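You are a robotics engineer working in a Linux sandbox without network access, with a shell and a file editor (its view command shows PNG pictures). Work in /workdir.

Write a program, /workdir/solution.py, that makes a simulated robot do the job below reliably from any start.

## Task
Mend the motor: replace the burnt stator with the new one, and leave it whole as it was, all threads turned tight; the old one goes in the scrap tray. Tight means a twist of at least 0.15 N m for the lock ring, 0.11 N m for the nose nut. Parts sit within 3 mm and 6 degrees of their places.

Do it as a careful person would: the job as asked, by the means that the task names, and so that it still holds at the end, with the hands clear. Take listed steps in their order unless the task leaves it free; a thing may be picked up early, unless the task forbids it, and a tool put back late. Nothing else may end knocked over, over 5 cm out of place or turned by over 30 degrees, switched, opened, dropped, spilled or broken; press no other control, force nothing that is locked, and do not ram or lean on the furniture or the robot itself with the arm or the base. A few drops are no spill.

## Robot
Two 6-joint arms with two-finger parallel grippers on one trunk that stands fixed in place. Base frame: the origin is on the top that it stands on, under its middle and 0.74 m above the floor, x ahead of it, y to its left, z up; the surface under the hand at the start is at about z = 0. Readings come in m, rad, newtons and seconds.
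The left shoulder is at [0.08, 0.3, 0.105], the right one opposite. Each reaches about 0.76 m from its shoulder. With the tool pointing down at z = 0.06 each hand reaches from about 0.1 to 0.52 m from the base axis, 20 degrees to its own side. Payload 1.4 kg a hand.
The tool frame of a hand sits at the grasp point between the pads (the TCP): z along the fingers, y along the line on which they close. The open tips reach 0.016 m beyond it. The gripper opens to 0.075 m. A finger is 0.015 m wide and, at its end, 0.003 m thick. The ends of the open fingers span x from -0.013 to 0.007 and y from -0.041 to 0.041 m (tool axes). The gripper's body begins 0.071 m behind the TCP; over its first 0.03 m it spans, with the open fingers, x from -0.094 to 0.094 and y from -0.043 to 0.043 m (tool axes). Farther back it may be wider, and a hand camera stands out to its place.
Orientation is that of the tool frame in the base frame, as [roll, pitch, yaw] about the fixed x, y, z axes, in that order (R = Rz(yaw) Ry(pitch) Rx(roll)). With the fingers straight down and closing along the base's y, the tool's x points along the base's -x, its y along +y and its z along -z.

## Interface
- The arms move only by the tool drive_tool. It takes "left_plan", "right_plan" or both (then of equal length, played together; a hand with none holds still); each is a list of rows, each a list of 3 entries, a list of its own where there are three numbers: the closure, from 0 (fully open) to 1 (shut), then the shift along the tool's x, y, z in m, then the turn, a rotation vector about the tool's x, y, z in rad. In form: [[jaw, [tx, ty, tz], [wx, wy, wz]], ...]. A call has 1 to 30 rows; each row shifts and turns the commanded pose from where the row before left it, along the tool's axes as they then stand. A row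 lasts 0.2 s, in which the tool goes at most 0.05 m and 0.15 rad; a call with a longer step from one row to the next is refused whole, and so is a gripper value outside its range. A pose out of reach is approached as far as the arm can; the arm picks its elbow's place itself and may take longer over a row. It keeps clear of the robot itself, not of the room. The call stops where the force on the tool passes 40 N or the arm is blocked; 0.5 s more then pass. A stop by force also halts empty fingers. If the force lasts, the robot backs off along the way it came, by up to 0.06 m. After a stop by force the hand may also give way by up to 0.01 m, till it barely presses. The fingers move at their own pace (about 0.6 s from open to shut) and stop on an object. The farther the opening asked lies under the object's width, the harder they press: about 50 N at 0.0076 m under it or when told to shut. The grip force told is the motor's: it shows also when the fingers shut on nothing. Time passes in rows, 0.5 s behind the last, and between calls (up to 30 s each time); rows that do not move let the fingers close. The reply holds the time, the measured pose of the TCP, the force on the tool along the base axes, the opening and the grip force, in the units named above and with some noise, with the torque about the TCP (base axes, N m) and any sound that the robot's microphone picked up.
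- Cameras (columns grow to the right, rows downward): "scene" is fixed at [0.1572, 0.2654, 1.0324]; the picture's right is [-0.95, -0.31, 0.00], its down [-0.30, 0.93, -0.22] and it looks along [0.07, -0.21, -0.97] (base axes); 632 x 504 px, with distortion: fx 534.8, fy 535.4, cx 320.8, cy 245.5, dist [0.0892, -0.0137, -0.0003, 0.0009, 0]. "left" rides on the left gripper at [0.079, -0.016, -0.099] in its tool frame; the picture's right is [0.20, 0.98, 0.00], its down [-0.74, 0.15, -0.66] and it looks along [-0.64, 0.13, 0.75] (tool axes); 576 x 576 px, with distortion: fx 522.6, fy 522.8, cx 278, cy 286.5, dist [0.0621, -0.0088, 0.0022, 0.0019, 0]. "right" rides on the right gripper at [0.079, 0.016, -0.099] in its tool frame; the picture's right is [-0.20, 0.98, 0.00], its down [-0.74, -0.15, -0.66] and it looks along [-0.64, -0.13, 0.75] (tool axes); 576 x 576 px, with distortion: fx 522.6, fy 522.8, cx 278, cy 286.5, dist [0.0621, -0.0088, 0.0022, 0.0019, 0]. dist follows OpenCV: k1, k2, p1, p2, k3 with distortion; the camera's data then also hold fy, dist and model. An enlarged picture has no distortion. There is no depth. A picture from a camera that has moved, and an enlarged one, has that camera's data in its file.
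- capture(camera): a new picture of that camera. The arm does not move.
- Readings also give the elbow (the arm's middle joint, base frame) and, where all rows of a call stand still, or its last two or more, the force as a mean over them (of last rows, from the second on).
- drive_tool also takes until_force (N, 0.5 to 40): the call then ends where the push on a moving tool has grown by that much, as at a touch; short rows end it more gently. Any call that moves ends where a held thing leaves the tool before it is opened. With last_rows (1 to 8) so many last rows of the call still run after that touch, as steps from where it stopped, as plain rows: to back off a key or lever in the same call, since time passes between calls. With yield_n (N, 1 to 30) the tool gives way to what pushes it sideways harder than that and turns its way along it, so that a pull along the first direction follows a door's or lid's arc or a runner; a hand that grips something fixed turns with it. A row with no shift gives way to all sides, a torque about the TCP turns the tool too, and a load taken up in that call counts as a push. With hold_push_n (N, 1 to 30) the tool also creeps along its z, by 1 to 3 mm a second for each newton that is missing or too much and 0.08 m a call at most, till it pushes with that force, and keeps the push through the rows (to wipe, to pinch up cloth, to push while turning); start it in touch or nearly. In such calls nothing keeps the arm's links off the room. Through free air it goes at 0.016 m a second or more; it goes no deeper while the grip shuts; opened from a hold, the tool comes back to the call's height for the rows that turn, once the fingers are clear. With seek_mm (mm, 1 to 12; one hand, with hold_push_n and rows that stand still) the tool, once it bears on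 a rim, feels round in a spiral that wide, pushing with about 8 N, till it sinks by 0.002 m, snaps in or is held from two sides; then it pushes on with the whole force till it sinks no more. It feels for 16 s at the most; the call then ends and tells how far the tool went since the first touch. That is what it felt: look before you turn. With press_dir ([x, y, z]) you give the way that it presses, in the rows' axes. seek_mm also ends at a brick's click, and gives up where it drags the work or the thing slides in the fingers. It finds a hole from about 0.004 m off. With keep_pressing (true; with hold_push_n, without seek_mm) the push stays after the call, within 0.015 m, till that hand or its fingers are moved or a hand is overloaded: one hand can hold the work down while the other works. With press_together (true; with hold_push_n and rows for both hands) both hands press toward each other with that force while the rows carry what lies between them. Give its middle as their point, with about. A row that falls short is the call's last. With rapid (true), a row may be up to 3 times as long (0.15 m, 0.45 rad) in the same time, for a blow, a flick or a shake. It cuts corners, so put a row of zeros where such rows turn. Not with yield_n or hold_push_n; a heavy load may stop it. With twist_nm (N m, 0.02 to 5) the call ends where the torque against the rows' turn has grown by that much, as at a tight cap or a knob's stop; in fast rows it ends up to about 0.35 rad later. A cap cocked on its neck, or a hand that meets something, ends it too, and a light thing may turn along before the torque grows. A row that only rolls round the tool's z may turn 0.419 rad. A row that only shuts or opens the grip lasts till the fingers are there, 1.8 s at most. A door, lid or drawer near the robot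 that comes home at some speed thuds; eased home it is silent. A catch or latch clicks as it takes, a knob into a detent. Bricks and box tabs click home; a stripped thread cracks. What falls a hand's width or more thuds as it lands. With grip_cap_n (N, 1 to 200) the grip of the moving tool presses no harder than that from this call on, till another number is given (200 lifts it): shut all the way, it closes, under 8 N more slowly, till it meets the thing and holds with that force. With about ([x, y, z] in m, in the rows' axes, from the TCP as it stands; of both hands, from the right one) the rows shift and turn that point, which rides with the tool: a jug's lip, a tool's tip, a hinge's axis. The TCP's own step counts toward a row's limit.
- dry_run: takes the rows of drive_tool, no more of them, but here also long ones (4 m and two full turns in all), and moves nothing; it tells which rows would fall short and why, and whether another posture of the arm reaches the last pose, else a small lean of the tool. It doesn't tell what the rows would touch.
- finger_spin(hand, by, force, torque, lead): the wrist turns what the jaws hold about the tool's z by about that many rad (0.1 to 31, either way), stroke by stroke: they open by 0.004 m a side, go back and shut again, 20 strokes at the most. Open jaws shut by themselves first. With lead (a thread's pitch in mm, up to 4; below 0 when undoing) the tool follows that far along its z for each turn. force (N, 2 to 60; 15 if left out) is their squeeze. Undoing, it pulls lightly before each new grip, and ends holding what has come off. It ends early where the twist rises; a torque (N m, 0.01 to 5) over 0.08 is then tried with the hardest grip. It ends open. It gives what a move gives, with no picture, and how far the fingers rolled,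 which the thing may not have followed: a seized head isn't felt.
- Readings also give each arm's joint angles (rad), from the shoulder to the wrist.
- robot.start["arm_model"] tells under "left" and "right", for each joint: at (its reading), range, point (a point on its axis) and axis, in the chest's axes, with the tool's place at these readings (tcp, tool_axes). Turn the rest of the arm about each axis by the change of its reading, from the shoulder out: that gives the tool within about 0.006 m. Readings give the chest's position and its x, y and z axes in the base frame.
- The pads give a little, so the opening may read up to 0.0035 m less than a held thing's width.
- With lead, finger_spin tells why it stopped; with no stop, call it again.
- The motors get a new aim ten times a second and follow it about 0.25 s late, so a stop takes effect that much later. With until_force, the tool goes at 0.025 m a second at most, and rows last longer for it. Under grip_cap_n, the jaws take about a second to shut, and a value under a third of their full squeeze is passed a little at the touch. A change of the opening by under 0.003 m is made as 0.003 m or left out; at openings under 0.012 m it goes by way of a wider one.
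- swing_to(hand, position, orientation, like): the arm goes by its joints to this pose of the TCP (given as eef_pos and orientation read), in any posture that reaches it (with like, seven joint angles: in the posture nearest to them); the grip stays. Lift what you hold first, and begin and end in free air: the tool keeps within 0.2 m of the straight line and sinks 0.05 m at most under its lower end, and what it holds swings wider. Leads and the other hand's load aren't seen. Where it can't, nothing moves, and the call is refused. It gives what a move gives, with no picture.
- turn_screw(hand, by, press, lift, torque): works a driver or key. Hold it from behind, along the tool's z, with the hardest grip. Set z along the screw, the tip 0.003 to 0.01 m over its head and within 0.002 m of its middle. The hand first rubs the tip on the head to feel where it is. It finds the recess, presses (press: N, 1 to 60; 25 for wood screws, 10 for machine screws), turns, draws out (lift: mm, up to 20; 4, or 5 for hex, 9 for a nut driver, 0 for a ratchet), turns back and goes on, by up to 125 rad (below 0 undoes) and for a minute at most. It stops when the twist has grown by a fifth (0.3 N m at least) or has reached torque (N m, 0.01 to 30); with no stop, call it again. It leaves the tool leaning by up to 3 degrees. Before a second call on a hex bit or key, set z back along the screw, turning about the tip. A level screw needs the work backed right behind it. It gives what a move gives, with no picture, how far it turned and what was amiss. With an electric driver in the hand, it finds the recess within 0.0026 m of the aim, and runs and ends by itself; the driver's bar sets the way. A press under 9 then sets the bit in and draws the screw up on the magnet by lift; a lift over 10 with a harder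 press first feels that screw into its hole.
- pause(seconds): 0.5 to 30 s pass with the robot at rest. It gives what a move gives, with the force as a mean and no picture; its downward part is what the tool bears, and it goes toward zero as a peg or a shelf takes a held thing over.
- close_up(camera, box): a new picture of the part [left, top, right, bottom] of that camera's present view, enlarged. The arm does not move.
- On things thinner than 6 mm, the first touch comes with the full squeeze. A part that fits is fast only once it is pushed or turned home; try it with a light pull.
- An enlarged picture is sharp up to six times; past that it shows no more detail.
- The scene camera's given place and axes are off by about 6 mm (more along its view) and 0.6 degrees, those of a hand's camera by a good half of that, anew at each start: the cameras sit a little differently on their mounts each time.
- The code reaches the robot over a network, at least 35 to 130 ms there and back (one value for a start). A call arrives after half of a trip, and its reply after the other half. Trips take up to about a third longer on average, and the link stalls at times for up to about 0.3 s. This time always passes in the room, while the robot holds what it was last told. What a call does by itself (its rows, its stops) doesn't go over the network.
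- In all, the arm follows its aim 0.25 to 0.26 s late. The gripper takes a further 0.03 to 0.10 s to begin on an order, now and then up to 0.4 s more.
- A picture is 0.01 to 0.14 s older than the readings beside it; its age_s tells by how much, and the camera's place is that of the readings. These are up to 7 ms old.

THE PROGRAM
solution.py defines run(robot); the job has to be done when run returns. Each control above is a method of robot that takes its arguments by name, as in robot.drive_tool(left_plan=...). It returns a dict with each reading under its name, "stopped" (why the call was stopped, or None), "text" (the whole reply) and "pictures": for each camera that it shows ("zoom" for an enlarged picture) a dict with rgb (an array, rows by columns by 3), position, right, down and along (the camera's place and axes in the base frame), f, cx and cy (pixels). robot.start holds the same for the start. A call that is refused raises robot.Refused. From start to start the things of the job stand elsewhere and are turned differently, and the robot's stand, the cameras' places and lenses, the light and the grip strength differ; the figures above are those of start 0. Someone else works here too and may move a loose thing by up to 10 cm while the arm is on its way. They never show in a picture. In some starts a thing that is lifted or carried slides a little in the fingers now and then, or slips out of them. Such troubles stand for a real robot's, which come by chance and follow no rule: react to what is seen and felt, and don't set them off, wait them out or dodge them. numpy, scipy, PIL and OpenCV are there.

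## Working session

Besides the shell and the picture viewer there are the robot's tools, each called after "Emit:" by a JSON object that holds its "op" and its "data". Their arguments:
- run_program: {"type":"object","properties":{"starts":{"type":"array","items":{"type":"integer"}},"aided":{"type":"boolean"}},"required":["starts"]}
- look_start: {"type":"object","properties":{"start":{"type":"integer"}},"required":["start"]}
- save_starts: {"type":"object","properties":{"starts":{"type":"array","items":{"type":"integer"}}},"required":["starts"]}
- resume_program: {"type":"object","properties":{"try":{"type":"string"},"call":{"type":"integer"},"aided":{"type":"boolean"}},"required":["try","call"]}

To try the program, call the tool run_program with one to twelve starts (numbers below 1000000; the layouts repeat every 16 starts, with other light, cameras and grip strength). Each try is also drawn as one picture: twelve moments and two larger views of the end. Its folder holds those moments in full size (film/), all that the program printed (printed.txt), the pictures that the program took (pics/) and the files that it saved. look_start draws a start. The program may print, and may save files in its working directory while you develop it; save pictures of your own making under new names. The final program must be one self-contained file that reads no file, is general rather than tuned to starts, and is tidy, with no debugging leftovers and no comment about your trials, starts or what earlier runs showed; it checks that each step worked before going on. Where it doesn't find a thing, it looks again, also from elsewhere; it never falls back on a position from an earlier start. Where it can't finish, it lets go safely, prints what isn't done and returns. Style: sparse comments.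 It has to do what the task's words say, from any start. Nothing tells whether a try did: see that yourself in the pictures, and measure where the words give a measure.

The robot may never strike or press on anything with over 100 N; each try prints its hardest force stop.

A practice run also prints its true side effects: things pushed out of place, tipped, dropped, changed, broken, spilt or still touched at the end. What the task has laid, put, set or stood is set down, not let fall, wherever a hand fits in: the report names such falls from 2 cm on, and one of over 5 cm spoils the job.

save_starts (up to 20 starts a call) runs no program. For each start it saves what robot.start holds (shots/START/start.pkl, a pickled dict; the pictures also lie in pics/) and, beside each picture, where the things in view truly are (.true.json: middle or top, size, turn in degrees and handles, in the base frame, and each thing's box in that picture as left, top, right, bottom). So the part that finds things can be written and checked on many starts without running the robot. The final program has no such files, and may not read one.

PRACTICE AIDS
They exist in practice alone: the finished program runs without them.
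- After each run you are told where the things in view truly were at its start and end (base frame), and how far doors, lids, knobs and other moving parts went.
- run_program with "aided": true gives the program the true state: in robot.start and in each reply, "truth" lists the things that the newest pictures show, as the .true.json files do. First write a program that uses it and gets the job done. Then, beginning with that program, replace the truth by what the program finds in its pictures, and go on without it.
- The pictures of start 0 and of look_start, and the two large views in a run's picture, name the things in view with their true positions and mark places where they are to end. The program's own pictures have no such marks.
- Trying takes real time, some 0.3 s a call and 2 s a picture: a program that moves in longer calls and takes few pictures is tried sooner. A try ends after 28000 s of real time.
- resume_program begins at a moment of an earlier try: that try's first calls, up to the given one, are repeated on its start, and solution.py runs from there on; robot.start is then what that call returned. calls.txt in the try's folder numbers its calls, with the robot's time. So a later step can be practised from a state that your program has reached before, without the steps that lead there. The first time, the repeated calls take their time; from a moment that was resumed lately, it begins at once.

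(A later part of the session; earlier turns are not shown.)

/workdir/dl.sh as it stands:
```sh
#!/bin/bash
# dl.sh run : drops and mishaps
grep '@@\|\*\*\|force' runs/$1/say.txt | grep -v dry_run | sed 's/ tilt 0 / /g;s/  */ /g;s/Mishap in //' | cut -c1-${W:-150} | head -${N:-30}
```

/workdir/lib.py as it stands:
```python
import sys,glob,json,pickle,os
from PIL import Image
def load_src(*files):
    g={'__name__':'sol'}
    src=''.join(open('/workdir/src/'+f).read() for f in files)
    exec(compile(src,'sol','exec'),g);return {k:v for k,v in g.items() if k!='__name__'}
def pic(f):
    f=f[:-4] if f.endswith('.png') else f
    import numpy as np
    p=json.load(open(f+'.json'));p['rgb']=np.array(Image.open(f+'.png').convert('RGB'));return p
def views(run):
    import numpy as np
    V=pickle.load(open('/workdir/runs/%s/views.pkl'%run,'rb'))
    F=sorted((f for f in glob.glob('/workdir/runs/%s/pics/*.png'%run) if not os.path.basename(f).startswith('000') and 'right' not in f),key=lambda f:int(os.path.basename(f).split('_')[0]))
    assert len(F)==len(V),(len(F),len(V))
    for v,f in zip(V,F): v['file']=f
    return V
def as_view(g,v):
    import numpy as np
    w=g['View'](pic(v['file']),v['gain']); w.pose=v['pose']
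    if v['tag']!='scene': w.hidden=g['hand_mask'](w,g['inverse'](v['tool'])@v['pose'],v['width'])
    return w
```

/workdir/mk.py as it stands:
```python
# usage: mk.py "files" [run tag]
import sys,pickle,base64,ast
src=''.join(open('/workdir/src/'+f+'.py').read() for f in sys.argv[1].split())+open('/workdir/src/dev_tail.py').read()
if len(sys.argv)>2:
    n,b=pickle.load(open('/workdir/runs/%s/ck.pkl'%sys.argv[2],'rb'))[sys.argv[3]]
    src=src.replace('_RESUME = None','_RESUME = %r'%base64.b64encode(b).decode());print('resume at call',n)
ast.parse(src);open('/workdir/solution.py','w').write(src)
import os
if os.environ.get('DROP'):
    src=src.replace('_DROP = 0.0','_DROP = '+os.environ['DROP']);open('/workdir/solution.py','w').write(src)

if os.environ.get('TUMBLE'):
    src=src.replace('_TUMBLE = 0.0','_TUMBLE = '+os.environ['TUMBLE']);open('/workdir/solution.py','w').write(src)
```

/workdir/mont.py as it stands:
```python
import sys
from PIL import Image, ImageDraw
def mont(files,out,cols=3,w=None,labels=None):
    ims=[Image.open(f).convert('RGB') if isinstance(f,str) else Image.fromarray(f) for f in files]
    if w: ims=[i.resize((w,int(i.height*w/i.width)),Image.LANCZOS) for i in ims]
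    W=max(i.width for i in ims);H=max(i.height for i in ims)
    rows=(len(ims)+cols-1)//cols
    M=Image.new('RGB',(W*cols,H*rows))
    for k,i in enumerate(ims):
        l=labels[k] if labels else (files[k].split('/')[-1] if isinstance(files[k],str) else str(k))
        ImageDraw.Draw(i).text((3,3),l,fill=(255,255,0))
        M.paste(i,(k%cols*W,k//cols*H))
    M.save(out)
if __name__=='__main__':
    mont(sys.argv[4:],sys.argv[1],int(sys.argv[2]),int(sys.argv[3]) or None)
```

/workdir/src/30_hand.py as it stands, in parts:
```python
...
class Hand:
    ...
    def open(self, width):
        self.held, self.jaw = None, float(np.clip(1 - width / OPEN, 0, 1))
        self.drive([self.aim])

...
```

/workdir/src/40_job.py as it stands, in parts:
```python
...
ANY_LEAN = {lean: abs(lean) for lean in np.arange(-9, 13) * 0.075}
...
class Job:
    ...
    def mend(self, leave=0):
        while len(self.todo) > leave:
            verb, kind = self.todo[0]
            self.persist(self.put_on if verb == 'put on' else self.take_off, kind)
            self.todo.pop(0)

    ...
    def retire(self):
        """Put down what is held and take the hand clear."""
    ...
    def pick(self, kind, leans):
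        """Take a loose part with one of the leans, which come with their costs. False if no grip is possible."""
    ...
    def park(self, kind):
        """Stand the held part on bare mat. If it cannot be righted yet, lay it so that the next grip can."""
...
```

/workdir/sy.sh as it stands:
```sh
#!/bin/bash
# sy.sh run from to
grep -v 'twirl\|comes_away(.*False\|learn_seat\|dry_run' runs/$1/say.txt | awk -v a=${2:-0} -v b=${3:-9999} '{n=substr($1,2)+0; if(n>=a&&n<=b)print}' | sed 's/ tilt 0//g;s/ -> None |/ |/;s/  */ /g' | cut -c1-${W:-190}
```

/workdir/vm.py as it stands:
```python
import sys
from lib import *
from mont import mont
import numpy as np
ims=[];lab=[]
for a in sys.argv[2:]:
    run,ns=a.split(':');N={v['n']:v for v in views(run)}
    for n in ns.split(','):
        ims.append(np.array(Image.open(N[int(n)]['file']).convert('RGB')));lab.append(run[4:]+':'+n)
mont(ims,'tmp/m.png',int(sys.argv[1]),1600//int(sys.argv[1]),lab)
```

```bash
cd /workdir && for s in 99 107; do echo == $s; N=34 W=135 ./dl.sh 034_start$s; done
```

```text
== 99
#129 t197 @@ DROP nose nut tilt 0.00 | tcp[ -2.7 1.9 133.1] r1.93 l0.00 w21.5 foot[ -3.1 1.5 112.1] hold[ 0.5 0. 21.1] 0.1 tw0.01
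#130 t198 ** park(nut): the part slipped out of the fingers | tcp[ -2.7 2.1 135.1] r1.93 l-0.00 w75.0 tw0.01
#292 t448 @@ DROP propeller washer tilt 0.00 | tcp[ 19.8 58.7 135. ] r-0.00 l-0.01 w23.5 foot[ 18.8 59.1 116.3] hold[ 0.9 0. 18.8] -0.2
#293 t449 ** park(washer): the part slipped out of the fingers | tcp[ 19.6 59.7 135.6] r-0.00 l-0.01 w75.0 tw0.04
#599 t907 ** pick(nut .): the nose nut is not where it was | tcp[131. 104.8 66.1] r1.97 l0.22 w43.5 tw-0.01
#627 t947 @@ DROP nose nut | tcp[123.9 119.5 49.9] r1.94 l-0.53 w23.0 foot[124.7 114.4 27. ] hold[-7.1 0. 22.3] -30.3 tw0.04
#628 t949 ** park(nut): the part slipped out of the fingers | tcp[124.3 119.5 51.2] r1.94 l-0.52 w75.0 tw-0.03
#1019 t1681 ** pick(nut .): the nose nut is not where it was | tcp[ 54.8 241.7 66.2] r-0.65 l0.52 w44.7 tw0.00
#1632 t2571 @@ DROP brass spacer | tcp[-48.7 86. 106.5] r0.38 l-0.02 w14.5 foot[-49.8 86.2 89.1] hold[ 0.8 0. 17.4] 0.6 tw-0.02
#1633 t2573 ** offer(spacer): the part slipped out of the fingers | tcp[-48.4 85.7 107. ] r0.38 l-0.02 w75.0 tw-0.02
#1680 t2617 @@ DROP rotor bell tilt -0.25 | tcp[ 1.9 1.3 131.4] r0.00 l0.25 w52.2 foot[ 4.8 -1. 105.4] hold[ 2.8 0. 26.2] 0.2 tw-0.05
#1681 t2618 ** offer(bell): the part slipped out of the fingers | tcp[ 1.8 1.5 131.6] r0.00 l0.25 w75.0 tw-0.03
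#1993 t2788 ** fetch(nut): the nose nut lies out of reach | tcp[ 0.8 -1.1 96.5] r-0.01 l-0.02 w45.2 tw0.03
#2246 t3253 ** pick(nut .): the nose nut is not where it was | tcp[130. 105.9 63.4] r1.98 l0.22 w44.0 tw0.01
#2275 t3302 ** park(nut): something lies in the way | tcp[ 26.4 207.6 69.3] r1.61 l0.26 w23.0 foot[ 26.2 208.9 45.9] hold[ 4.8 0. 22.9]
#2278 t3304 ** park(nut): something lies in the way | tcp[-55.6 264.3 69.6] r1.61 l0.26 w23.0 foot[-56.3 265.5 46.3] hold[ 4.8 0. 22.9]
#2281 t3307 ** park(nut): something lies in the way | tcp[ 27.8 269.7 66.2] r1.61 l0.26 w23.0 foot[ 27.4 270.9 42.8] hold[ 4.8 0. 22.9]
#2284 t3310 ** park(nut): something lies in the way | tcp[106.9 280.4 66.5] r1.60 l0.26 w23.0 foot[106.6 281.6 43.1] hold[ 4.8 0. 22.9]
#2287 t3313 ** park(nut): something lies in the way | tcp[ 3.2 318.8 66.8] r1.61 l0.26 w23.0 foot[ 2.5 319.9 43.5] hold[ 4.8 0. 22.9] 1
#2290 t3316 ** park(nut): something lies in the way | tcp[-72.4 320.9 71.5] r1.62 l0.26 w23.0 foot[-73.3 321.9 48.2] hold[ 4.8 0. 22.9]
#2293 t3319 ** park(nut): something lies in the way | tcp[ 60.7 338.7 68.3] r1.60 l0.26 w23.0 foot[ 60.1 339.8 44.9] hold[ 4.8 0. 22.9]
#2296 t3321 ** park(nut): something lies in the way | tcp[-36.5 365.4 68.8] r1.60 l0.26 w23.0 foot[-37.5 366.3 45.5] hold[ 4.8 0. 22.9]
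#2299 t3324 ** park(nut): something lies in the way | tcp[ 16.4 394.1 66.7] r1.59 l0.26 w23.0 foot[ 15.6 395.2 43.3] hold[ 4.8 0. 22.9]
#2302 t3327 ** park(nut): something lies in the way | tcp[-43.7 422.8 67.8] r1.60 l0.27 w23.0 foot[-44.7 423.7 44.4] hold[ 4.8 0. 22.9]
#2305 t3332 ** park(nut): something lies in the way | tcp[ 70.9 -66.1 69. ] r1.59 l0.26 w23.0 foot[ 71.8 -65.1 45.7] hold[ 4.8 0. 22.9]
#2305 t3332 ** Trouble in make_room(nut): something lies in the way | tcp[ 70.9 -66.1 69. ] r1.59 l0.26 w23.0 foot[ 71.8 -65.1 45.7] ho
#2308 t3336 ** park(nut): something lies in the way | tcp[-53.4 71.9 67.9] r1.62 l0.26 w23.0 foot[-52.7 73.1 44.5] hold[ 4.8 0. 22.9] 1
== 107
#184 t249 @@ DROP rotor bell | tcp[ 13.3 223.7 73.5] r-0.00 l-0.00 w52.9 foot[ 12.8 223.7 49.5] hold[ 0.5 0. 24. ] -0.3 tw-0.01
#185 t250 ** park(bell): the part slipped out of the fingers | tcp[ 11.9 223.8 72.3] r-0.00 l-0.01 w74.8 tw-0.02
#201 t266 @@ DROP brass spacer tilt 0.00 | tcp[ 23.8 87.1 136.8] r0.00 l-0.01 w14.6 foot[ 22.6 87.6 119.9] hold[ 1.2 0. 16.9] -0.2 tw0.
#202 t267 ** park(spacer): the part slipped out of the fingers | tcp[ 22.9 87.8 136.6] r0.00 l-0.01 w75.0 tw0.04
#230 t301 ** park(spacer): something lies in the way | tcp[ 55.3 206.2 64.4] r-1.51 l0.02 w13.9 foot[ 55.7 201.7 54.1] hold[-4.4 0. 10.
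#532 t679 @@ DROP propeller | tcp[ 19.5 99.2 132.5] r0.47 l-0.01 w23.0 foot[ 18.4 99.2 115. ] hold[ 0.9 0. 17.4] 0.1 tw-0.07
#533 t680 ** offer(propeller): the part slipped out of the fingers | tcp[ 19.4 98.9 132.6] r0.47 l-0.02 w75.0 tw-0.02
#602 t747 @@ DROP nose nut tilt 0.00 | tcp[ -0.9 3.2 134.9] r1.95 l-0.01 w21.4 foot[ -1.1 2.2 117.3] hold[ 0.9 0. 17.6] -0.4 tw-0.02
#603 t749 ** offer(nut): the part slipped out of the fingers | tcp[ -0.8 2.6 135.3] r1.95 l-0.01 w75.0 tw-0.01
#935 t1202 @@ DROP nose nut tilt 0.25 | tcp[-22.2 122.8 131.3] r1.03 l-0.61 w22.8 foot[-23.5 112.3 109.5] hold[-6.6 0. 23.4] -32.5 tw0.
#936 t1203 ** park(nut): the part slipped out of the fingers | tcp[-22. 122.9 131.6] r1.02 l-0.62 w75.0 tw0.05
#1153 t1524 ** pick(propeller .): the propeller is not where it was | tcp[ 60.5 111.5 64.7] r-0.38 l0.01 w45.1 tw0.03
#1211 t1583 ** fetch(nut): the nose nut lies out of reach | tcp[ 0.5 -0.4 97. ] r0.00 l-0.00 w45.2 tw0.02
#1551 t2058 !! drive_tool ['stopped in row 2 (left hand): the force on the tool passed its limit at 42 N (the readings are from after t
#1551 t2058 ** pick(nut .): stopped in row 2 (left hand): the force on the tool passed its limit at 42 N (the readings are from after t
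#1821 t2402 ** fetch(nut): the nose nut lies out of reach | tcp[ 0.9 -0.5 98.5] r0.01 l0.00 w45.2 tw-0.01
```

```bash
cd /workdir && W=170 ./sy.sh 034_start115 678 722 | head -50
```

```text
#679 t592 @@ DROP burnt stator.00 | tcp[ -52.6 -148. 135.4] r-0.00 l0.29 w40.6 foot[ -50.4 -151.9 118.7] hold[ 0.5 0. 17.3] -0.2 tw0.02
#680 t593 !! drive_tool ['heard: thud']
#680 t593 ** Mishap in scrap(stator): the part slipped out of the fingers | tcp[ -52.1 -148.1 135.7] r-0.00 l0.29 w75.0 tw0.01
#680 t593 recover(stator)
#681 t594 search(stator [239. -11.5])
#684 t595 sight(stator . [239. -11.5] 0.12) -> T[245.4 -20.7 6.6] yaw 0 {[0.244, -0.022] z0.004 yaw -160.0 n684}
#685 t595 sharpen(stator T[245.4 -20.7 6.6] yaw 0 .) -> (0.6706 T[245.2 -20.3 7.9] tilt 1 yaw 0) 
#685 t595 take_off(stator)
#685 t595 pick(stator .)
#688 t598 sight(stator . [245.4 -20.6] 0.02) -> T[243.7 -21. 8.1] yaw -0 {[0.244, -0.022] z0.004 yaw -160.0 n688}
#690 t599 sight(stator . [243.7 -21. ] 0.02) -> T[243.3 -20.8 8. ] yaw -0 {[0.244, -0.022] z0.004 yaw -160.0 n690}
#691 t599 sharpen(stator T[243.3 -20.8 8. ] yaw -0 .) -> (0.5873 T[243.7 -21.1 7.4] tilt 1 yaw 0) 
#696 t604 shut(stator T[243.7 -21.1 7.4] tilt 1 yaw 0 35) | tcp[ -47. -157.9 24.4] r0.20 l0.07 w40.7 foot[ -47.3 -157.7 7.4] hold[ 1.6 0. 17. ] 3.6 tw-0.05 
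#697 t605 scrap(stator)
#700 t608 sight(. . [246. -28.] 0.03) -> T[246. -28. 0.] yaw 48 
#706 t613 sight(stator . [247. -26.7] 0.02) -> T[246.2 -26.4 8. ] yaw -0 {[0.247, -0.028] z0.004 yaw -174.0 n706}
#706 t613 set_down(stator T[244.8 -25.9 24.4] tilt 159 yaw 120 0.0532) | tcp[ -51.3 -150. 56.8] r-0.01 l0.36 w53.6 tw-0.02 
#707 t613 sight(. . [246. -28.] 0.01) -> T[254. -32. 0.] yaw 60 
#707 t613 take_off(nut)
#707 t613 take_off(washer)
#707 t613 pick(washer .)
#711 t622 sight(washer . [367. 181.] 0.02) -> T[368.5 175.4 3.6] tilt 23 yaw 19 {[0.368, 0.175] z-0.002 yaw -159.0 tilt 24 n711}
#713 t623 sight(washer . [369.6 176.5] 0.02) -> T[368. 174.5 4. ] tilt 23 yaw 19 {[0.368, 0.175] z-0.002 yaw -159.0 tilt 24 n713}
#714 t623 sharpen(washer T[368. 174.5 4. ] tilt 23 yaw 19 .) -> (0.9096 T[367.9 174.7 4.1] tilt 23 yaw 19) 
#719 t629 shut(washer T[367.9 174.7 4.1] tilt 23 yaw 19 35) | tcp[77.9 38.2 19.5] r1.19 l-0.00 w22.5 foot[77.3 37.6 4.1] hold[ 0.8 0. 15.4] 23.0 tw-0.02 
#720 t630 park(washer)
#722 t631 @@ DROP propeller washer | tcp[75.6 38.4 50.8] r1.19 l-0.01 w22.5 foot[74.7 37.8 35.4] hold[ 0.8 0. 15.4] 23.0 tw-0.01
```

```bash
cd /workdir && W=170 ./sy.sh 034_start102 223 240 | head -20;  W=170 ./sy.sh 034_start102 440 500 | head -40
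```

```text
#224 t307 @@ DROP brass spacer | tcp[ 8.3 133.8 88.4] r-0.01 l0.01 w14.9 foot[ 7.7 133.8 71.5] hold[ 0.8 0. 16.9] -0.2 tw-0.03
#225 t308 ** Mishap in park(spacer): the part slipped out of the fingers | tcp[ 7.8 133.7 87.4] r-0.01 l0.00 w74.9 tw0.02
#225 t308 recover(spacer)
#226 t310 search(spacer [261.4 302.2])
#229 t311 sight(spacer . [261.4 302.2] 0.12) -> T[291.6 246.3 11.6] tilt 87 yaw -32 {[0.302, 0.241] z-0.003 yaw -121.0 tilt 90 n229}
#238 t322 study(spacer . T[291.6 246.3 11.6] tilt 87 yaw -32) -> ((0.9083 0.7895 0.7407 0.6812) T[302.7 240.2 3.7] tilt 84 yaw 152) {[0.302, 0.241] z-0.003 yaw -121.0 til
#238 t322 take_off(spacer)
#238 t322 pick(spacer .)
#238 t322 take_off(ring)
#445 t629 shut(ring T[253.3 168.7 36.7] yaw 78 35) | tcp[ 0.7 0.6 56.7] r1.95 l-0.00 w26.4 foot[ 0.6 -0.1 36.7] hold[ 0.7 0. 20.1] -0.1 tw-0.06 
#446 t637 !! drive_tool ['stopped in row 28 (left hand): the torque grew by the amount asked; the commanded pose is now the measured one']
#453 t645 shut(ring T[253.3 168.7 36. ] yaw -11 200) | tcp[ 0.6 -0.3 55.3] r0.41 l0.00 w26.7 foot[-0.1 -0.3 36. ] hold[ 0.7 0. 19.3] 0.1 tw-0.02 
#463 t657 tighten(ring) -> True | tcp[ 0.4 -0.8 55.3] r0.22 l-0.00 w26.7 foot[-0.2 -0.7 36. ] hold[ 0.7 0. 19.3] 0.1 tw0.39 
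#466 t659 level_on_shaft(ring .) -> 0.03492 {[0.255, 0.17] z0.036 yaw -41.0 n466}
#466 t659 put_on(spacer)
#466 t659 fetch(spacer)
#466 t659 pick(spacer .)
#467 t660 make_room(spacer)
#467 t660 take_off(nut)
#467 t660 take_off(washer)
#467 t660 take_off(propeller)
#467 t660 take_off(bell)
#467 t660 take_off(spacer)
#467 t660 pick(spacer .)
#467 t660 ** Mishap in fetch(spacer): the brass spacer lies out of reach | tcp[ 0.7 -0.1 67.8] r0.23 l-0.00 w35.6 tw-0.03
#467 t660 recover(spacer)
#470 t663 level_on_shaft(spacer .) -> None {[0.302, 0.241] z-0.003 yaw -121.0 tilt 90 n470}
#472 t664 level_on_shaft(spacer .) -> None {[0.302, 0.241] z-0.003 yaw -121.0 tilt 90 n472}
#472 t664 search(spacer [302.7 240.2])
#475 t666 sight(spacer . [302.7 240.2] 0.12) -> T[304.9 239.4 2.6] tilt 86 yaw 150 {[0.302, 0.241] z-0.003 yaw -121.0 tilt 90 n475}
#484 t676 study(spacer . T[304.9 239.4 2.6] tilt 86 yaw 150) -> ((0.7868 0.7519 0.7368 0.6804) T[297.3 243.7 3.1] tilt 92 yaw -29) {[0.302, 0.241] z-0.003 yaw -121.0 tilt
#484 t676 put_on(spacer)
#484 t676 fetch(spacer)
#484 t676 pick(spacer .)
#484 t676 make_room(spacer)
#484 t676 take_off(nut)
#484 t676 take_off(washer)
#484 t676 take_off(propeller)
#484 t676 take_off(bell)
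#484 t676 take_off(spacer)
#484 t676 pick(spacer .)
#484 t676 ** Mishap in fetch(spacer): the brass spacer lies out of reach | tcp[ 41.4 49.6 140. ] r1.60 l-0.00 w35.6 tw-0.05
#484 t676 recover(spacer)
#485 t682 search(spacer [297.3 243.7])
#488 t685 sight(spacer . [297.3 243.7] 0.12) -> T[296.2 244.6 4.9] tilt 92 yaw -30 {[0.302, 0.241] z-0.003 yaw -121.0 tilt 90 n488}
#497 t695 study(spacer . T[296.2 244.6 4.9] tilt 92 yaw -30) -> ((0.8295 0.7721 0.7353 0.687) T[295.5 243.6 4.9] tilt 90 yaw -30) {[0.302, 0.241] z-0.003 yaw -121.0 tilt 
#497 t695 put_on(spacer)
#497 t695 fetch(spacer)
#497 t695 pick(spacer .)
```

```bash
cd /workdir && python3 - <<'E'
import pickle
L=pickle.load(open('runs/034_start115/log.pkl','rb'))
for n,name,kw,r in L:
    if 677<=n<=707:
        t=[t for t in r.get('truth',[]) if t['name']=='burnt stator']
        print(n,name,r.get('clock'),r.get('left_eef_pos'),r.get('left_grip_width'),r.get('left_contact_force'),[k for k in r if 'heard' in k], t and (t[0]['centre'],t[0]['tilt']))
E
grep -l "dropped" runs/*/printed.txt | head; ls runs/034_start115; grep -h "DROP burnt" runs/03[14]*/say.txt | cut -c1-120
```

```text
677 drive_tool 590.0 [0.293, 0.1378, 0.1115] 0.0406 [-1.5, 0.3, -2.6] [] ([0.29, 0.134, 0.101], 0)
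678 dry_run None None None None [] ([0.29, 0.134, 0.101], 0)
679 drive_tool 592.1 [0.2421, -0.0093, 0.133] 0.0406 [2.8, -1.5, 0.1] [] ([0.239, -0.014, 0.123], 16)
680 drive_tool 593.5 [0.2429, -0.0092, 0.1333] 0.075 [1.0, -0.2, 0.0] ['heard'] ([0.244, -0.022, 0.011], 0)
681 drive_tool 594.5 [0.2427, -0.0093, 0.1333] 0.0631 [0.4, 0.5, 0.1] [] ([0.244, -0.022, 0.011], 0)
682 dry_run None None None None [] ([0.244, -0.022, 0.011], 0)
683 drive_tool 595.9 [0.231, 0.0129, 0.1427] 0.0601 [-1.4, 2.4, -1.8] [] ([0.244, -0.022, 0.011], 0)
684 capture None None None None [] ([0.244, -0.022, 0.011], 0)
685 close_up None None None None [] ([0.244, -0.022, 0.011], 0)
686 dry_run None None None None [] ([0.244, -0.022, 0.011], 0)
687 drive_tool 598.2 [0.2472, -0.0173, 0.0725] 0.0601 [-1.0, 1.6, 0.0] [] ([0.244, -0.022, 0.011], 0)
688 capture None None None None [] ([0.244, -0.022, 0.011], 0)
689 drive_tool 599.2 [0.2472, -0.019, 0.0366] 0.0601 [-0.6, -1.1, 1.7] [] ([0.244, -0.022, 0.011], 0)
690 capture None None None None [] ([0.244, -0.022, 0.011], 0)
691 close_up None None None None [] ([0.244, -0.022, 0.011], 0)
692 drive_tool 600.7 [0.2485, -0.0181, 0.0299] 0.0601 [-0.2, -0.5, 1.9] [] ([0.244, -0.022, 0.011], 0)
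693 drive_tool 601.5 [0.2487, -0.0189, 0.0247] 0.0601 [-1.4, 3.1, 1.2] [] ([0.244, -0.022, 0.011], 0)
694 drive_tool 602.3 [0.2488, -0.0184, 0.0235] 0.0601 [0.3, 0.2, 0.6] [] ([0.244, -0.022, 0.011], 0)
695 drive_tool 603.1 [0.2488, -0.0183, 0.0234] 0.0601 [-0.3, -0.1, 0.6] [] ([0.244, -0.022, 0.011], 0)
696 drive_tool 604.7 [0.2476, -0.0191, 0.023] 0.0407 [-1.0, 2.3, 0.2] [] ([0.245, -0.022, 0.011], 0)
697 drive_tool 605.7 [0.2471, -0.0167, 0.0291] 0.0406 [-2.7, 6.2, -2.7] [] ([0.244, -0.021, 0.017], 1)
698 dry_run None None None None [] ([0.244, -0.021, 0.017], 1)
699 drive_tool 608.4 [0.2415, -0.0076, 0.0668] 0.0406 [1.4, -4.0, 1.6] [] ([0.238, -0.013, 0.057], 17)
700 capture None None None None [] ([0.238, -0.013, 0.056], 17)
701 drive_tool 609.8 [0.2492, -0.0216, 0.0334] 0.0406 [-0.3, 0.0, 1.3] [] ([0.247, -0.027, 0.023], 17)
702 drive_tool 611.0 [0.2496, -0.0227, 0.0255] 0.0406 [0.2, 0.3, 4.4] [] ([0.247, -0.028, 0.016], 14)
703 drive_tool 611.8 [0.2501, -0.0224, 0.0258] 0.0406 [-2.7, 4.0, 0.5] [] ([0.247, -0.028, 0.016], 14)
704 drive_tool 612.8 [0.25, -0.0231, 0.0253] 0.0536 [-0.1, -0.6, -0.1] [] ([0.247, -0.028, 0.011], 0)
705 drive_tool 613.9 [0.2436, -0.0115, 0.0539] 0.0536 [1.4, -2.5, -1.6] [] ([0.247, -0.028, 0.011], 0)
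706 capture None None None None [] ([0.247, -0.028, 0.011], 0)
707 capture None None None None [] ([0.247, -0.028, 0.011], 0)
calls.txt
ck.pkl
film
film.png
log.pkl
pics
printed.txt
say.txt
solution.py
views.pkl
#318 t441   @@ DROP burnt stator tilt 0.25 | tcp[-78.3 -55.3 135.3] r1.38 l0.00 w40.3 foot[-78.8 -55.2 116.5] hold[ 0.5 
#324 t421   @@ DROP burnt stator tilt 0.00 | tcp[-109.8  -34.4  133.4] r-0.11 l0.15 w41.0 foot[-109.6  -34.4  112.6] hol
#275 t380   @@ DROP burnt stator tilt 0 | tcp[ -75.1 -166.9   73.7] r0.00 l0.16 w40.9 foot[ -74.6 -167.7   54.1] hold[ 2
#305 t438   @@ DROP burnt stator tilt 0.25 | tcp[-76.2 -43.5 135.6] r-1.01 l-0.00 w40.6 foot[-75.5 -42.2 117.1] hold[ 1.
#276 t392   @@ DROP burnt stator tilt 0.00 | tcp[ -6.4 -21.7 135.1] r0.12 l0.03 w41.0 foot[ -6.7 -21.8 118. ] hold[ 0.7 
#679 t592   @@ DROP burnt stator tilt 0.00 | tcp[ -52.6 -148.   135.4] r-0.00 l0.29 w40.6 foot[ -50.4 -151.9  118.7] hol
#298 t404   @@ DROP burnt stator tilt 0.00 | tcp[-52.6 -77.9 135.1] r-1.01 l0.08 w40.2 foot[-52.8 -78.7 118.1] hold[ 0.5
#275 t375   @@ DROP burnt stator tilt 0 | tcp[ -78.2 -158.1   75.9] r0.00 l0.29 w40.9 foot[ -75.6 -161.    59.2] hold[ 1
```

```bash
cd /workdir && cat > src/expd.py <<'E'

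def resume(p, job):
    scrap = Job.scrap
    count = [0]
    def scrap2(self, kind):
        count[0] += 1
        if count[0] == 2:
            self.park(kind); self.pick(kind, ANY_LEAN)
        return scrap(self, kind)
    Job.scrap = scrap2
    job.mend(len(job.todo) - 1); job.retire()
E
DROP=0.3 python3 mk.py "10_base 20_plate 25_parts 30_hand 40_job expd" 034_start115 off_stator
```

```text
resume at call 668
```

Emit:
{"op": "resume_program", "data": {"try": "034_start115", "call": 668, "aided": true}}

```text
start 115: the program ran to its end; ended at 645 s after 62 calls; force stops 0; side effects: svc burnt was dropped, not set down; picture: runs/035_start115/film.png
truly, at the start (base frame, m): new stator middle [0.136, 0.209, 0.007], turned -159.0 degrees; rotor bell middle [0.29, 0.134, 0.041], turned -135.0 degrees; long propeller middle [0.29, 0.134, 0.065], turned -135.0 degrees; nose nut middle [0.29, 0.134, 0.091], turned -135.0 degrees; scrap tray top [0.244, -0.026, 0.004], turned -126.0 degrees; scrap tray middle [0.244, -0.026, 0.013], turned -126.0 degrees; leaflet middle [0.579, -0.016, 0.133], turned -139.0 degrees
truly, at the end (base frame, m): new stator middle [0.136, 0.209, 0.007], turned -159.0 degrees; brass spacer middle [0.273, 0.251, 0.005], turned -112.0 degrees; rotor bell middle [0.21, 0.426, 0.018], turned -60.0 degrees; long propeller middle [0.378, 0.32, 0.005], turned -65.0 degrees; propeller washer middle [0.368, 0.175, 0.008], turned -159.0 degrees; nose nut middle [0.432, 0.146, 0.013], turned -96.0 degrees; burnt stator middle [0.247, -0.028, 0.011], turned -172.0 degrees; scrap tray top [0.246, -0.024, 0.004], turned -126.0 degrees; scrap tray middle [0.246, -0.024, 0.013], turned -126.0 degrees; leaflet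 middle [0.579, -0.016, 0.133], turned -139.0 degrees
```

```bash
cd /workdir; W=150 ./sy.sh 035_start115 | grep -v "sharpen" | head -40
```

```text
#668 t576 take_off(stator)
#671 t582 level_on_shaft(stator .) -> 0.02122 {[0.29, 0.134] z0.022 yaw -135.0 n671}
#676 t588 shut(stator T[291.1 136.6 22. ] yaw -36 35) | tcp[ 0.8 -1.6 39.8] r-0.00 l-0.00 w40.6 foot[-0.5 -0.6 22. ] hold[ 1.5 0. 17.8] -0.1 tw0.05 
#677 t589 scrap(stator)
#679 t591 @@ DROP burnt stator.00 | tcp[ -51.8 -148. 135.9] r-0.00 l0.29 w40.6 foot[ -49.9 -151.2 118.3] hold[ 1.5 0. 17.8] -0.1 tw-0.03
#680 t592 !! drive_tool ['heard: thud']
#680 t592 ** Mishap in scrap(stator): the part slipped out of the fingers | tcp[ -51.9 -149.1 135.9] r-0.00 l0.29 w75.0 tw-0.01
#680 t592 recover(stator)
#681 t594 search(stator [239.2 -12.5])
#684 t595 sight(stator . [239.2 -12.5] 0.12) -> T[243.7 -19.7 8.1] yaw -0 {[0.244, -0.022] z0.004 yaw -161.0 n684}
#685 t595 take_off(stator)
#685 t595 pick(stator .)
#688 t597 sight(stator . [243.7 -19.6] 0.02) -> T[242.5 -20.3 8.8] yaw -0 {[0.244, -0.022] z0.004 yaw -161.0 n688}
#690 t599 sight(stator . [242.5 -20.3] 0.02) -> T[242.4 -19.9 8.4] yaw -0 {[0.244, -0.022] z0.004 yaw -161.0 n690}
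#696 t604 shut(stator T[243. -20.3 7.7] tilt 1 yaw 0 35) | tcp[ -46.9 -157.6 24.8] r0.20 l-0.00 w40.6 foot[ -47.9 -156.7 7.7] hold[ 1.3 0. 17.1] -0.9 
#697 t605 park(stator)
#700 t612 still_bare(. stator T[287.4 495.7 0. ] yaw 112) -> True 
#706 t617 sight(stator . [289. 496.] 0.02) -> T[288. 496.4 2.4] yaw 112 {[0.287, 0.494] z0.0 yaw -49.0 n706}
#706 t617 set_down(stator T[288.1 497. 17.1] tilt 179 yaw -117 0.0612) | tcp[ 4.2 357.8 47.8] r0.40 l-0.02 w61.6 tw-0.03 
#706 t617 pick(stator .)
#709 t619 sight(stator . [288. 496.4] 0.02) -> T[287.8 496.6 1.7] yaw 112 {[0.287, 0.494] z0.0 yaw -49.0 n709}
#711 t620 sight(stator . [287.8 496.6] 0.02) -> T[288.4 496.3 1.7] tilt 1 yaw 112 {[0.287, 0.494] z0.0 yaw -49.0 n711}
#717 t626 shut(stator T[288.3 496.7 1.5] tilt 1 yaw 112 35) | tcp[ -3.7 361.4 18.4] r0.39 l-0.00 w40.8 foot[ -4.1 360.7 1.5] hold[ 0.8 0. 16.9] -0.6 t
#718 t627 scrap(stator)
#721 t633 sight(. . [246. -28.] 0.03) -> T[246. -28. 0.] yaw 48 
#727 t639 sight(stator . [245.1 -27.4] 0.02) -> T[245.6 -27. 8.1] yaw -0 {[0.247, -0.028] z0.004 yaw -172.0 n727}
#727 t639 set_down(stator T[245. -26.3 24.4] tilt 163 yaw 120 0.0532) | tcp[ -52.6 -152.2 60.7] r0.00 l0.29 w52.6 tw-0.03 
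#728 t639 sight(. . [246. -28.] 0.01) -> T[252. -32. 0.] yaw 60 
#728 t639 retire()
#730 t644 real 85 cpu 5 calls 730
```

```bash
cd /workdir && python3 vm.py 3 034_start102:475,478,481 ; W=150 ./sy.sh 034_start99 128 300 | grep -v "sharpen\|sight\|plate" | head -60
```

```text
#129 t197 @@ DROP nose nut.00 | tcp[ -2.7 1.9 133.1] r1.93 l0.00 w21.5 foot[ -3.1 1.5 112.1] hold[ 0.5 0. 21.1] 0.1 tw0.01
#130 t198 !! drive_tool ['heard: thud']
#130 t198 ** Mishap in park(nut): the part slipped out of the fingers | tcp[ -2.7 2.1 135.1] r1.93 l-0.00 w75.0 tw0.01
#130 t198 recover(nut)
#133 t203 level_on_shaft(nut .) -> None {[0.113, 0.289] z-0.003 yaw -16.0 tilt 90 n133}
#135 t205 level_on_shaft(nut .) -> None {[0.113, 0.289] z-0.003 yaw -16.0 tilt 90 n135}
#135 t205 search(nut [289.8 138.6])
#147 t228 study(nut . T[316.2 161.9 48.7] tilt 59 yaw -34) -> ((0.3869 0.1694 0.01122 0.003365) T[303.7 165.5 69.8] tilt 57 yaw -34) {[0.113, 0.289] z
#158 t246 study(nut . T[102.7 301.4 11.9] tilt 88 yaw -23) -> ((0.6158) T[116.1 296.3 -1.6] tilt 11 yaw 63) {[0.113, 0.289] z-0.003 yaw -16.0 tilt 90 
#194 t296 study(nut . T[255.5 158. 15.3] tilt 85 yaw -36) -> ((0.1666 0.1451 0.1249 0.09811) T[250.2 159.7 25.7] tilt 90 yaw -44) {[0.113, 0.289] z-0.
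#282 t435 take_off(nut)
#282 t435 take_off(washer)
#284 t439 level_on_shaft(washer .) -> 0.06824 {[0.29, 0.134] z0.07 yaw -135.0 n284}
#289 t445 shut(washer T[292.4 136.6 70. ] yaw -35 35) | tcp[ 0.3 -1.1 88.8] r0.01 l-0.00 w23.5 foot[-0.5 -0.7 70. ] hold[ 0.9 0. 18.8] -0.2 tw0.03 
#290 t446 park(washer)
#292 t448 @@ DROP propeller washer.00 | tcp[ 19.8 58.7 135. ] r-0.00 l-0.01 w23.5 foot[ 18.8 59.1 116.3] hold[ 0.9 0. 18.8] -0.2 tw0.02
#293 t449 !! drive_tool ['heard: thud']
#293 t449 ** Mishap in park(washer): the part slipped out of the fingers | tcp[ 19.6 59.7 135.6] r-0.00 l-0.01 w75.0 tw0.04
#293 t449 recover(washer)
#294 t451 search(washer [312. 196.4])
#298 t451 take_off(washer)
#298 t451 pick(washer .)
#298 t451 take_off(propeller)
#300 t455 level_on_shaft(propeller .) -> 0.05873 {[0.29, 0.135] z0.06 yaw -135.0 n300}
```

View /workdir/tmp/m.png

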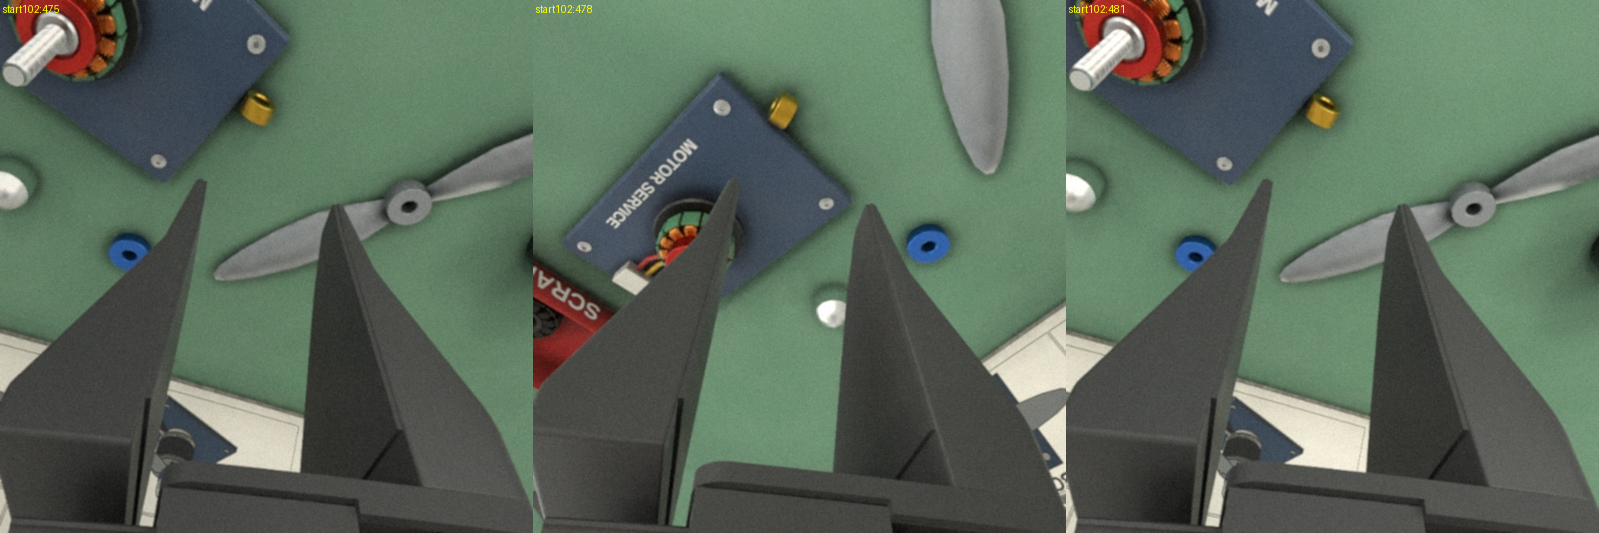

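```bash
cd /workdir && W=165 ./sy.sh 034_start99 300 1100 | grep -i "nut" | grep -v "sharpen\|plate\|-> None {\|take_off" | head -70
```

```text
#431 t638 search(nut)
#459 t677 sight(nut . [384. 367.9] 0.12) -> T[375. 367.8 15.5] tilt 87 yaw -22 {[0.113, 0.289] z-0.003 yaw -16.0 tilt 90 n459}
#468 t688 study(nut . T[375. 367.8 15.5] tilt 87 yaw -22) -> ((0.388 0.3161 0.2453 0.1088) T[392.1 366.9 0.1] tilt 22 yaw 62) {[0.113, 0.289] z-0.003 yaw -16.0 tilt 
#489 t721 sight(nut . [340. 105.9] 0.12) -> T[295.6 131. 43.9] tilt 89 yaw 90 {[0.113, 0.289] z-0.003 yaw -16.0 tilt 90 n489}
#498 t739 study(nut . T[295.6 131. 43.9] tilt 89 yaw 90) -> ((0.6201 0.4339 0.3748 0.361) T[294.6 130.1 43.7] tilt 90 yaw 83) {[0.113, 0.289] z-0.003 yaw -16.0 tilt 
#552 t813 sight(nut . [280. 197.9] 0.12) -> T[250.5 172.7 17. ] tilt 64 yaw -45 {[0.113, 0.289] z-0.003 yaw -16.0 tilt 90 n552}
#561 t826 study(nut . T[250.5 172.7 17. ] tilt 64 yaw -45) -> ((0.4186 0.3758 0.3362 0.3158) T[266.4 152.1 15.5] tilt 91 yaw 136) {[0.113, 0.289] z-0.003 yaw -16.0 t
#567 t841 sight(nut . [262. 157.9] 0.12) -> T[330.1 112.3 12.5] tilt 90 yaw 61 {[0.113, 0.289] z-0.003 yaw -16.0 tilt 90 n567}
#576 t858 study(nut . T[330.1 112.3 12.5] tilt 90 yaw 61) -> ((0.3716 -0.3664 -0.4064 -0.6333) T[347.3 115.8 15.7] tilt 91 yaw 149) {[0.113, 0.289] z-0.003 yaw -16.0
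#594 t899 sight(nut . [402. 295.9] 0.12) -> T[419. 251.6 0.1] yaw 0 {[0.113, 0.289] z-0.003 yaw -16.0 tilt 90 n594}
#595 t899 pick(nut .)
#599 t907 ** Mishap in pick(nut .): the nose nut is not where it was | tcp[131. 104.8 66.1] r1.97 l0.22 w43.5 tw-0.01
#599 t907 recover(nut)
#600 t909 search(nut [419. 251.6])
#603 t913 sight(nut . [419. 251.6] 0.12) -> T[415.3 251.2 0.5] yaw -0 {[0.113, 0.289] z-0.003 yaw -16.0 tilt 90 n603}
#613 t928 study(nut . T[415.3 251.2 0.5] yaw -0) -> ((0.7145 0.6298 0.5994 0.5032) T[416.2 251.2 -1.3] yaw -0) {[0.113, 0.289] z-0.003 yaw -16.0 tilt 90 n613}
#613 t928 pick(nut .)
#616 t938 sight(nut . [416.1 251.2] 0.02) -> T[418.1 251.3 -2.4] yaw -0 {[0.113, 0.289] z-0.003 yaw -16.0 tilt 90 n616}
#618 t939 sight(nut . [418.1 251.3] 0.02) -> T[418.2 250.9 -2.3] yaw -0 {[0.113, 0.289] z-0.003 yaw -16.0 tilt 90 n618}
#624 t945 shut(nut T[418.1 250.5 -1.6] tilt 1 yaw -0 35) | tcp[126.8 119.6 21.3] r1.94 l-0.53 w23.0 foot[128. 114.6 -1.6] hold[-7.1 0. 22.3] -30.3 tw0.01 
#625 t946 park(nut)
#627 t947 @@ DROP nose nut | tcp[123.9 119.5 49.9] r1.94 l-0.53 w23.0 foot[124.7 114.4 27. ] hold[-7.1 0. 22.3] -30.3 tw0.04
#628 t949 ** Mishap in park(nut): the part slipped out of the fingers | tcp[124.3 119.5 51.2] r1.94 l-0.52 w75.0 tw-0.03
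#628 t949 recover(nut)
#629 t950 search(nut [416. 255.7])
#636 t961 sight(nut . [258. 321.9] 0.12) -> T[306.2 423.4 16.1] tilt 89 yaw -47 {[0.113, 0.289] z-0.003 yaw -16.0 tilt 90 n632}
#645 t976 study(nut . T[306.2 423.4 16.1] tilt 89 yaw -47) -> ((0.6047 0.1552 0.05731 -0.1688) T[303.2 420.6 16.2] tilt 90 yaw -48) {[0.113, 0.289] z-0.003 yaw -16.0
#669 t1015 sight(nut . [364. 361.9] 0.12) -> T[362. 362.6 11. ] tilt 86 yaw -1 {[0.113, 0.289] z-0.003 yaw -16.0 tilt 90 n632}
#678 t1025 study(nut . T[362. 362.6 11. ] tilt 86 yaw -1) -> ((0.244 0.2379 0.2287 0.05824) T[376.9 347.8 11.2] tilt 93 yaw 117) {[0.113, 0.289] z-0.003 yaw -16.0 ti
#699 t1058 sight(nut . [340. 105.9] 0.12) -> T[299.1 130. 34.6] tilt 90 yaw 91 {[0.113, 0.289] z-0.003 yaw -16.0 tilt 90 n632}
#708 t1075 study(nut . T[299.1 130. 34.6] tilt 90 yaw 91) -> ((0.6219 0.435 0.3388 0.283) T[299.9 130. 31.9] tilt 88 yaw 91) {[0.113, 0.289] z-0.003 yaw -16.0 tilt 9
#768 t1167 sight(nut . [358. 377.9] 0.12) -> T[374.6 349.1 12.3] tilt 89 yaw 112 {[0.113, 0.289] z-0.003 yaw -16.0 tilt 90 n632}
#777 t1177 study(nut . T[374.6 349.1 12.3] tilt 89 yaw 112) -> ((0.2566 0.2396 0.2002 0.1009) T[364.5 361.2 7.4] tilt 91 yaw -1) {[0.113, 0.289] z-0.003 yaw -16.0 ti
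#784 t1196 sight(nut . [308. 91.9] 0.12) -> T[293.8 137.4 15.3] tilt 18 yaw -1 {[0.113, 0.289] z-0.003 yaw -16.0 tilt 90 n632}
#793 t1214 study(nut . T[293.8 137.4 15.3] tilt 18 yaw -1) -> ((0.6166 0.5554 0.4222 0.3851) T[295.5 135.6 8.7] tilt 17 yaw 1) {[0.113, 0.289] z-0.003 yaw -16.0 tilt
#796 t1227 sight(nut . [262. 157.9] 0.12) -> T[322.9 114.1 19.9] tilt 90 yaw 59 {[0.113, 0.289] z-0.003 yaw -16.0 tilt 90 n632}
#805 t1243 study(nut . T[322.9 114.1 19.9] tilt 90 yaw 59) -> ((0.4211 -0.1959 -0.4671 -0.5376) T[345.5 113.3 20.4] tilt 110 yaw 136) {[0.113, 0.289] z-0.003 yaw -16
#832 t1304 sight(nut . [374. 343.9] 0.12) -> T[366.9 346.9 19.7] tilt 88 yaw 20 {[0.113, 0.289] z-0.003 yaw -16.0 tilt 90 n822}
#841 t1319 study(nut . T[366.9 346.9 19.7] tilt 88 yaw 20) -> ((0.1677 0.1642 0.1609 0.1443) T[363.8 357. 7.5] tilt 88 yaw 18) {[0.113, 0.289] z-0.003 yaw -16.0 tilt
#938 t1500 sight(nut . [296. 111.9] 0.12) -> T[261.4 153.6 18.1] tilt 58 yaw -75 {[0.113, 0.289] z-0.003 yaw -16.0 tilt 90 n928}
#947 t1519 study(nut . T[261.4 153.6 18.1] tilt 58 yaw -75) -> ((0.3354 0.3245 0.1825 0.09419) T[261.4 163.3 7.7] tilt 85 yaw -45) {[0.113, 0.289] z-0.003 yaw -16.0 
#953 t1533 sight(nut . [254. 157.9] 0.12) -> T[330.4 158.7 11.6] tilt 90 yaw 125 {[0.113, 0.289] z-0.003 yaw -16.0 tilt 90 n928}
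#962 t1553 study(nut . T[330.4 158.7 11.6] tilt 90 yaw 125) -> ((0.3539 0.3173 0.2426 0.001215) T[290.8 136.7 84.2] tilt 180 yaw -35) {[0.113, 0.289] z-0.003 yaw -16
#977 t1597 sight(nut . [226. 211.9] 0.12) -> T[289.9 156. 46.8] tilt 36 yaw 110 {[0.113, 0.289] z-0.003 yaw -16.0 tilt 90 n977}
#986 t1613 study(nut . T[289.9 156. 46.8] tilt 36 yaw 110) -> ((0.4809 0.4735 0.3685 0.3585) T[296.3 134.1 30.8] tilt 88 yaw 111) {[0.113, 0.289] z-0.003 yaw -16.0 t
#1007 t1660 sight(nut . [364. 361.9] 0.12) -> T[374.5 364.7 3.3] tilt 17 yaw 1 {[0.113, 0.289] z-0.003 yaw -16.0 tilt 90 n979}
#1016 t1669 study(nut . T[374.5 364.7 3.3] tilt 17 yaw 1) -> ((0.5537 0.4607 0.3828 0.3609) T[375.6 363.2 -3.7] yaw 1) {[0.113, 0.289] z-0.003 yaw -16.0 tilt 90 n979
#1016 t1669 pick(nut .)
#1019 t1681 ** Mishap in pick(nut .): the nose nut is not where it was | tcp[ 54.8 241.7 66.2] r-0.65 l0.52 w44.7 tw0.00
#1019 t1681 recover(nut)
#1020 t1687 search(nut [375.6 363.2])
#1023 t1690 sight(nut . [375.6 363.2] 0.12) -> T[373.4 364.2 6.6] tilt 33 yaw -131 {[0.113, 0.289] z-0.003 yaw -16.0 tilt 90 n979}
#1032 t1701 study(nut . T[373.4 364.2 6.6] tilt 33 yaw -131) -> ((0.2865 0.2532 0.2042 0.1933) T[371.9 362.7 -2.1] tilt 11 yaw -6) {[0.113, 0.289] z-0.003 yaw -16.0 
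#1078 t1766 sight(nut . [336. 107.9] 0.12) -> T[275. 142.2 109.3] tilt 180 yaw 180 {[0.113, 0.289] z-0.003 yaw -16.0 tilt 90 n979}
#1087 t1783 study(nut . T[275. 142.2 109.3] tilt 180 yaw 180) -> ((0.3722 0.3655 0.3587 0.2671) T[292.1 124.7 19.8] tilt 88 yaw 83) {[0.113, 0.289] z-0.003 yaw -16.0
```

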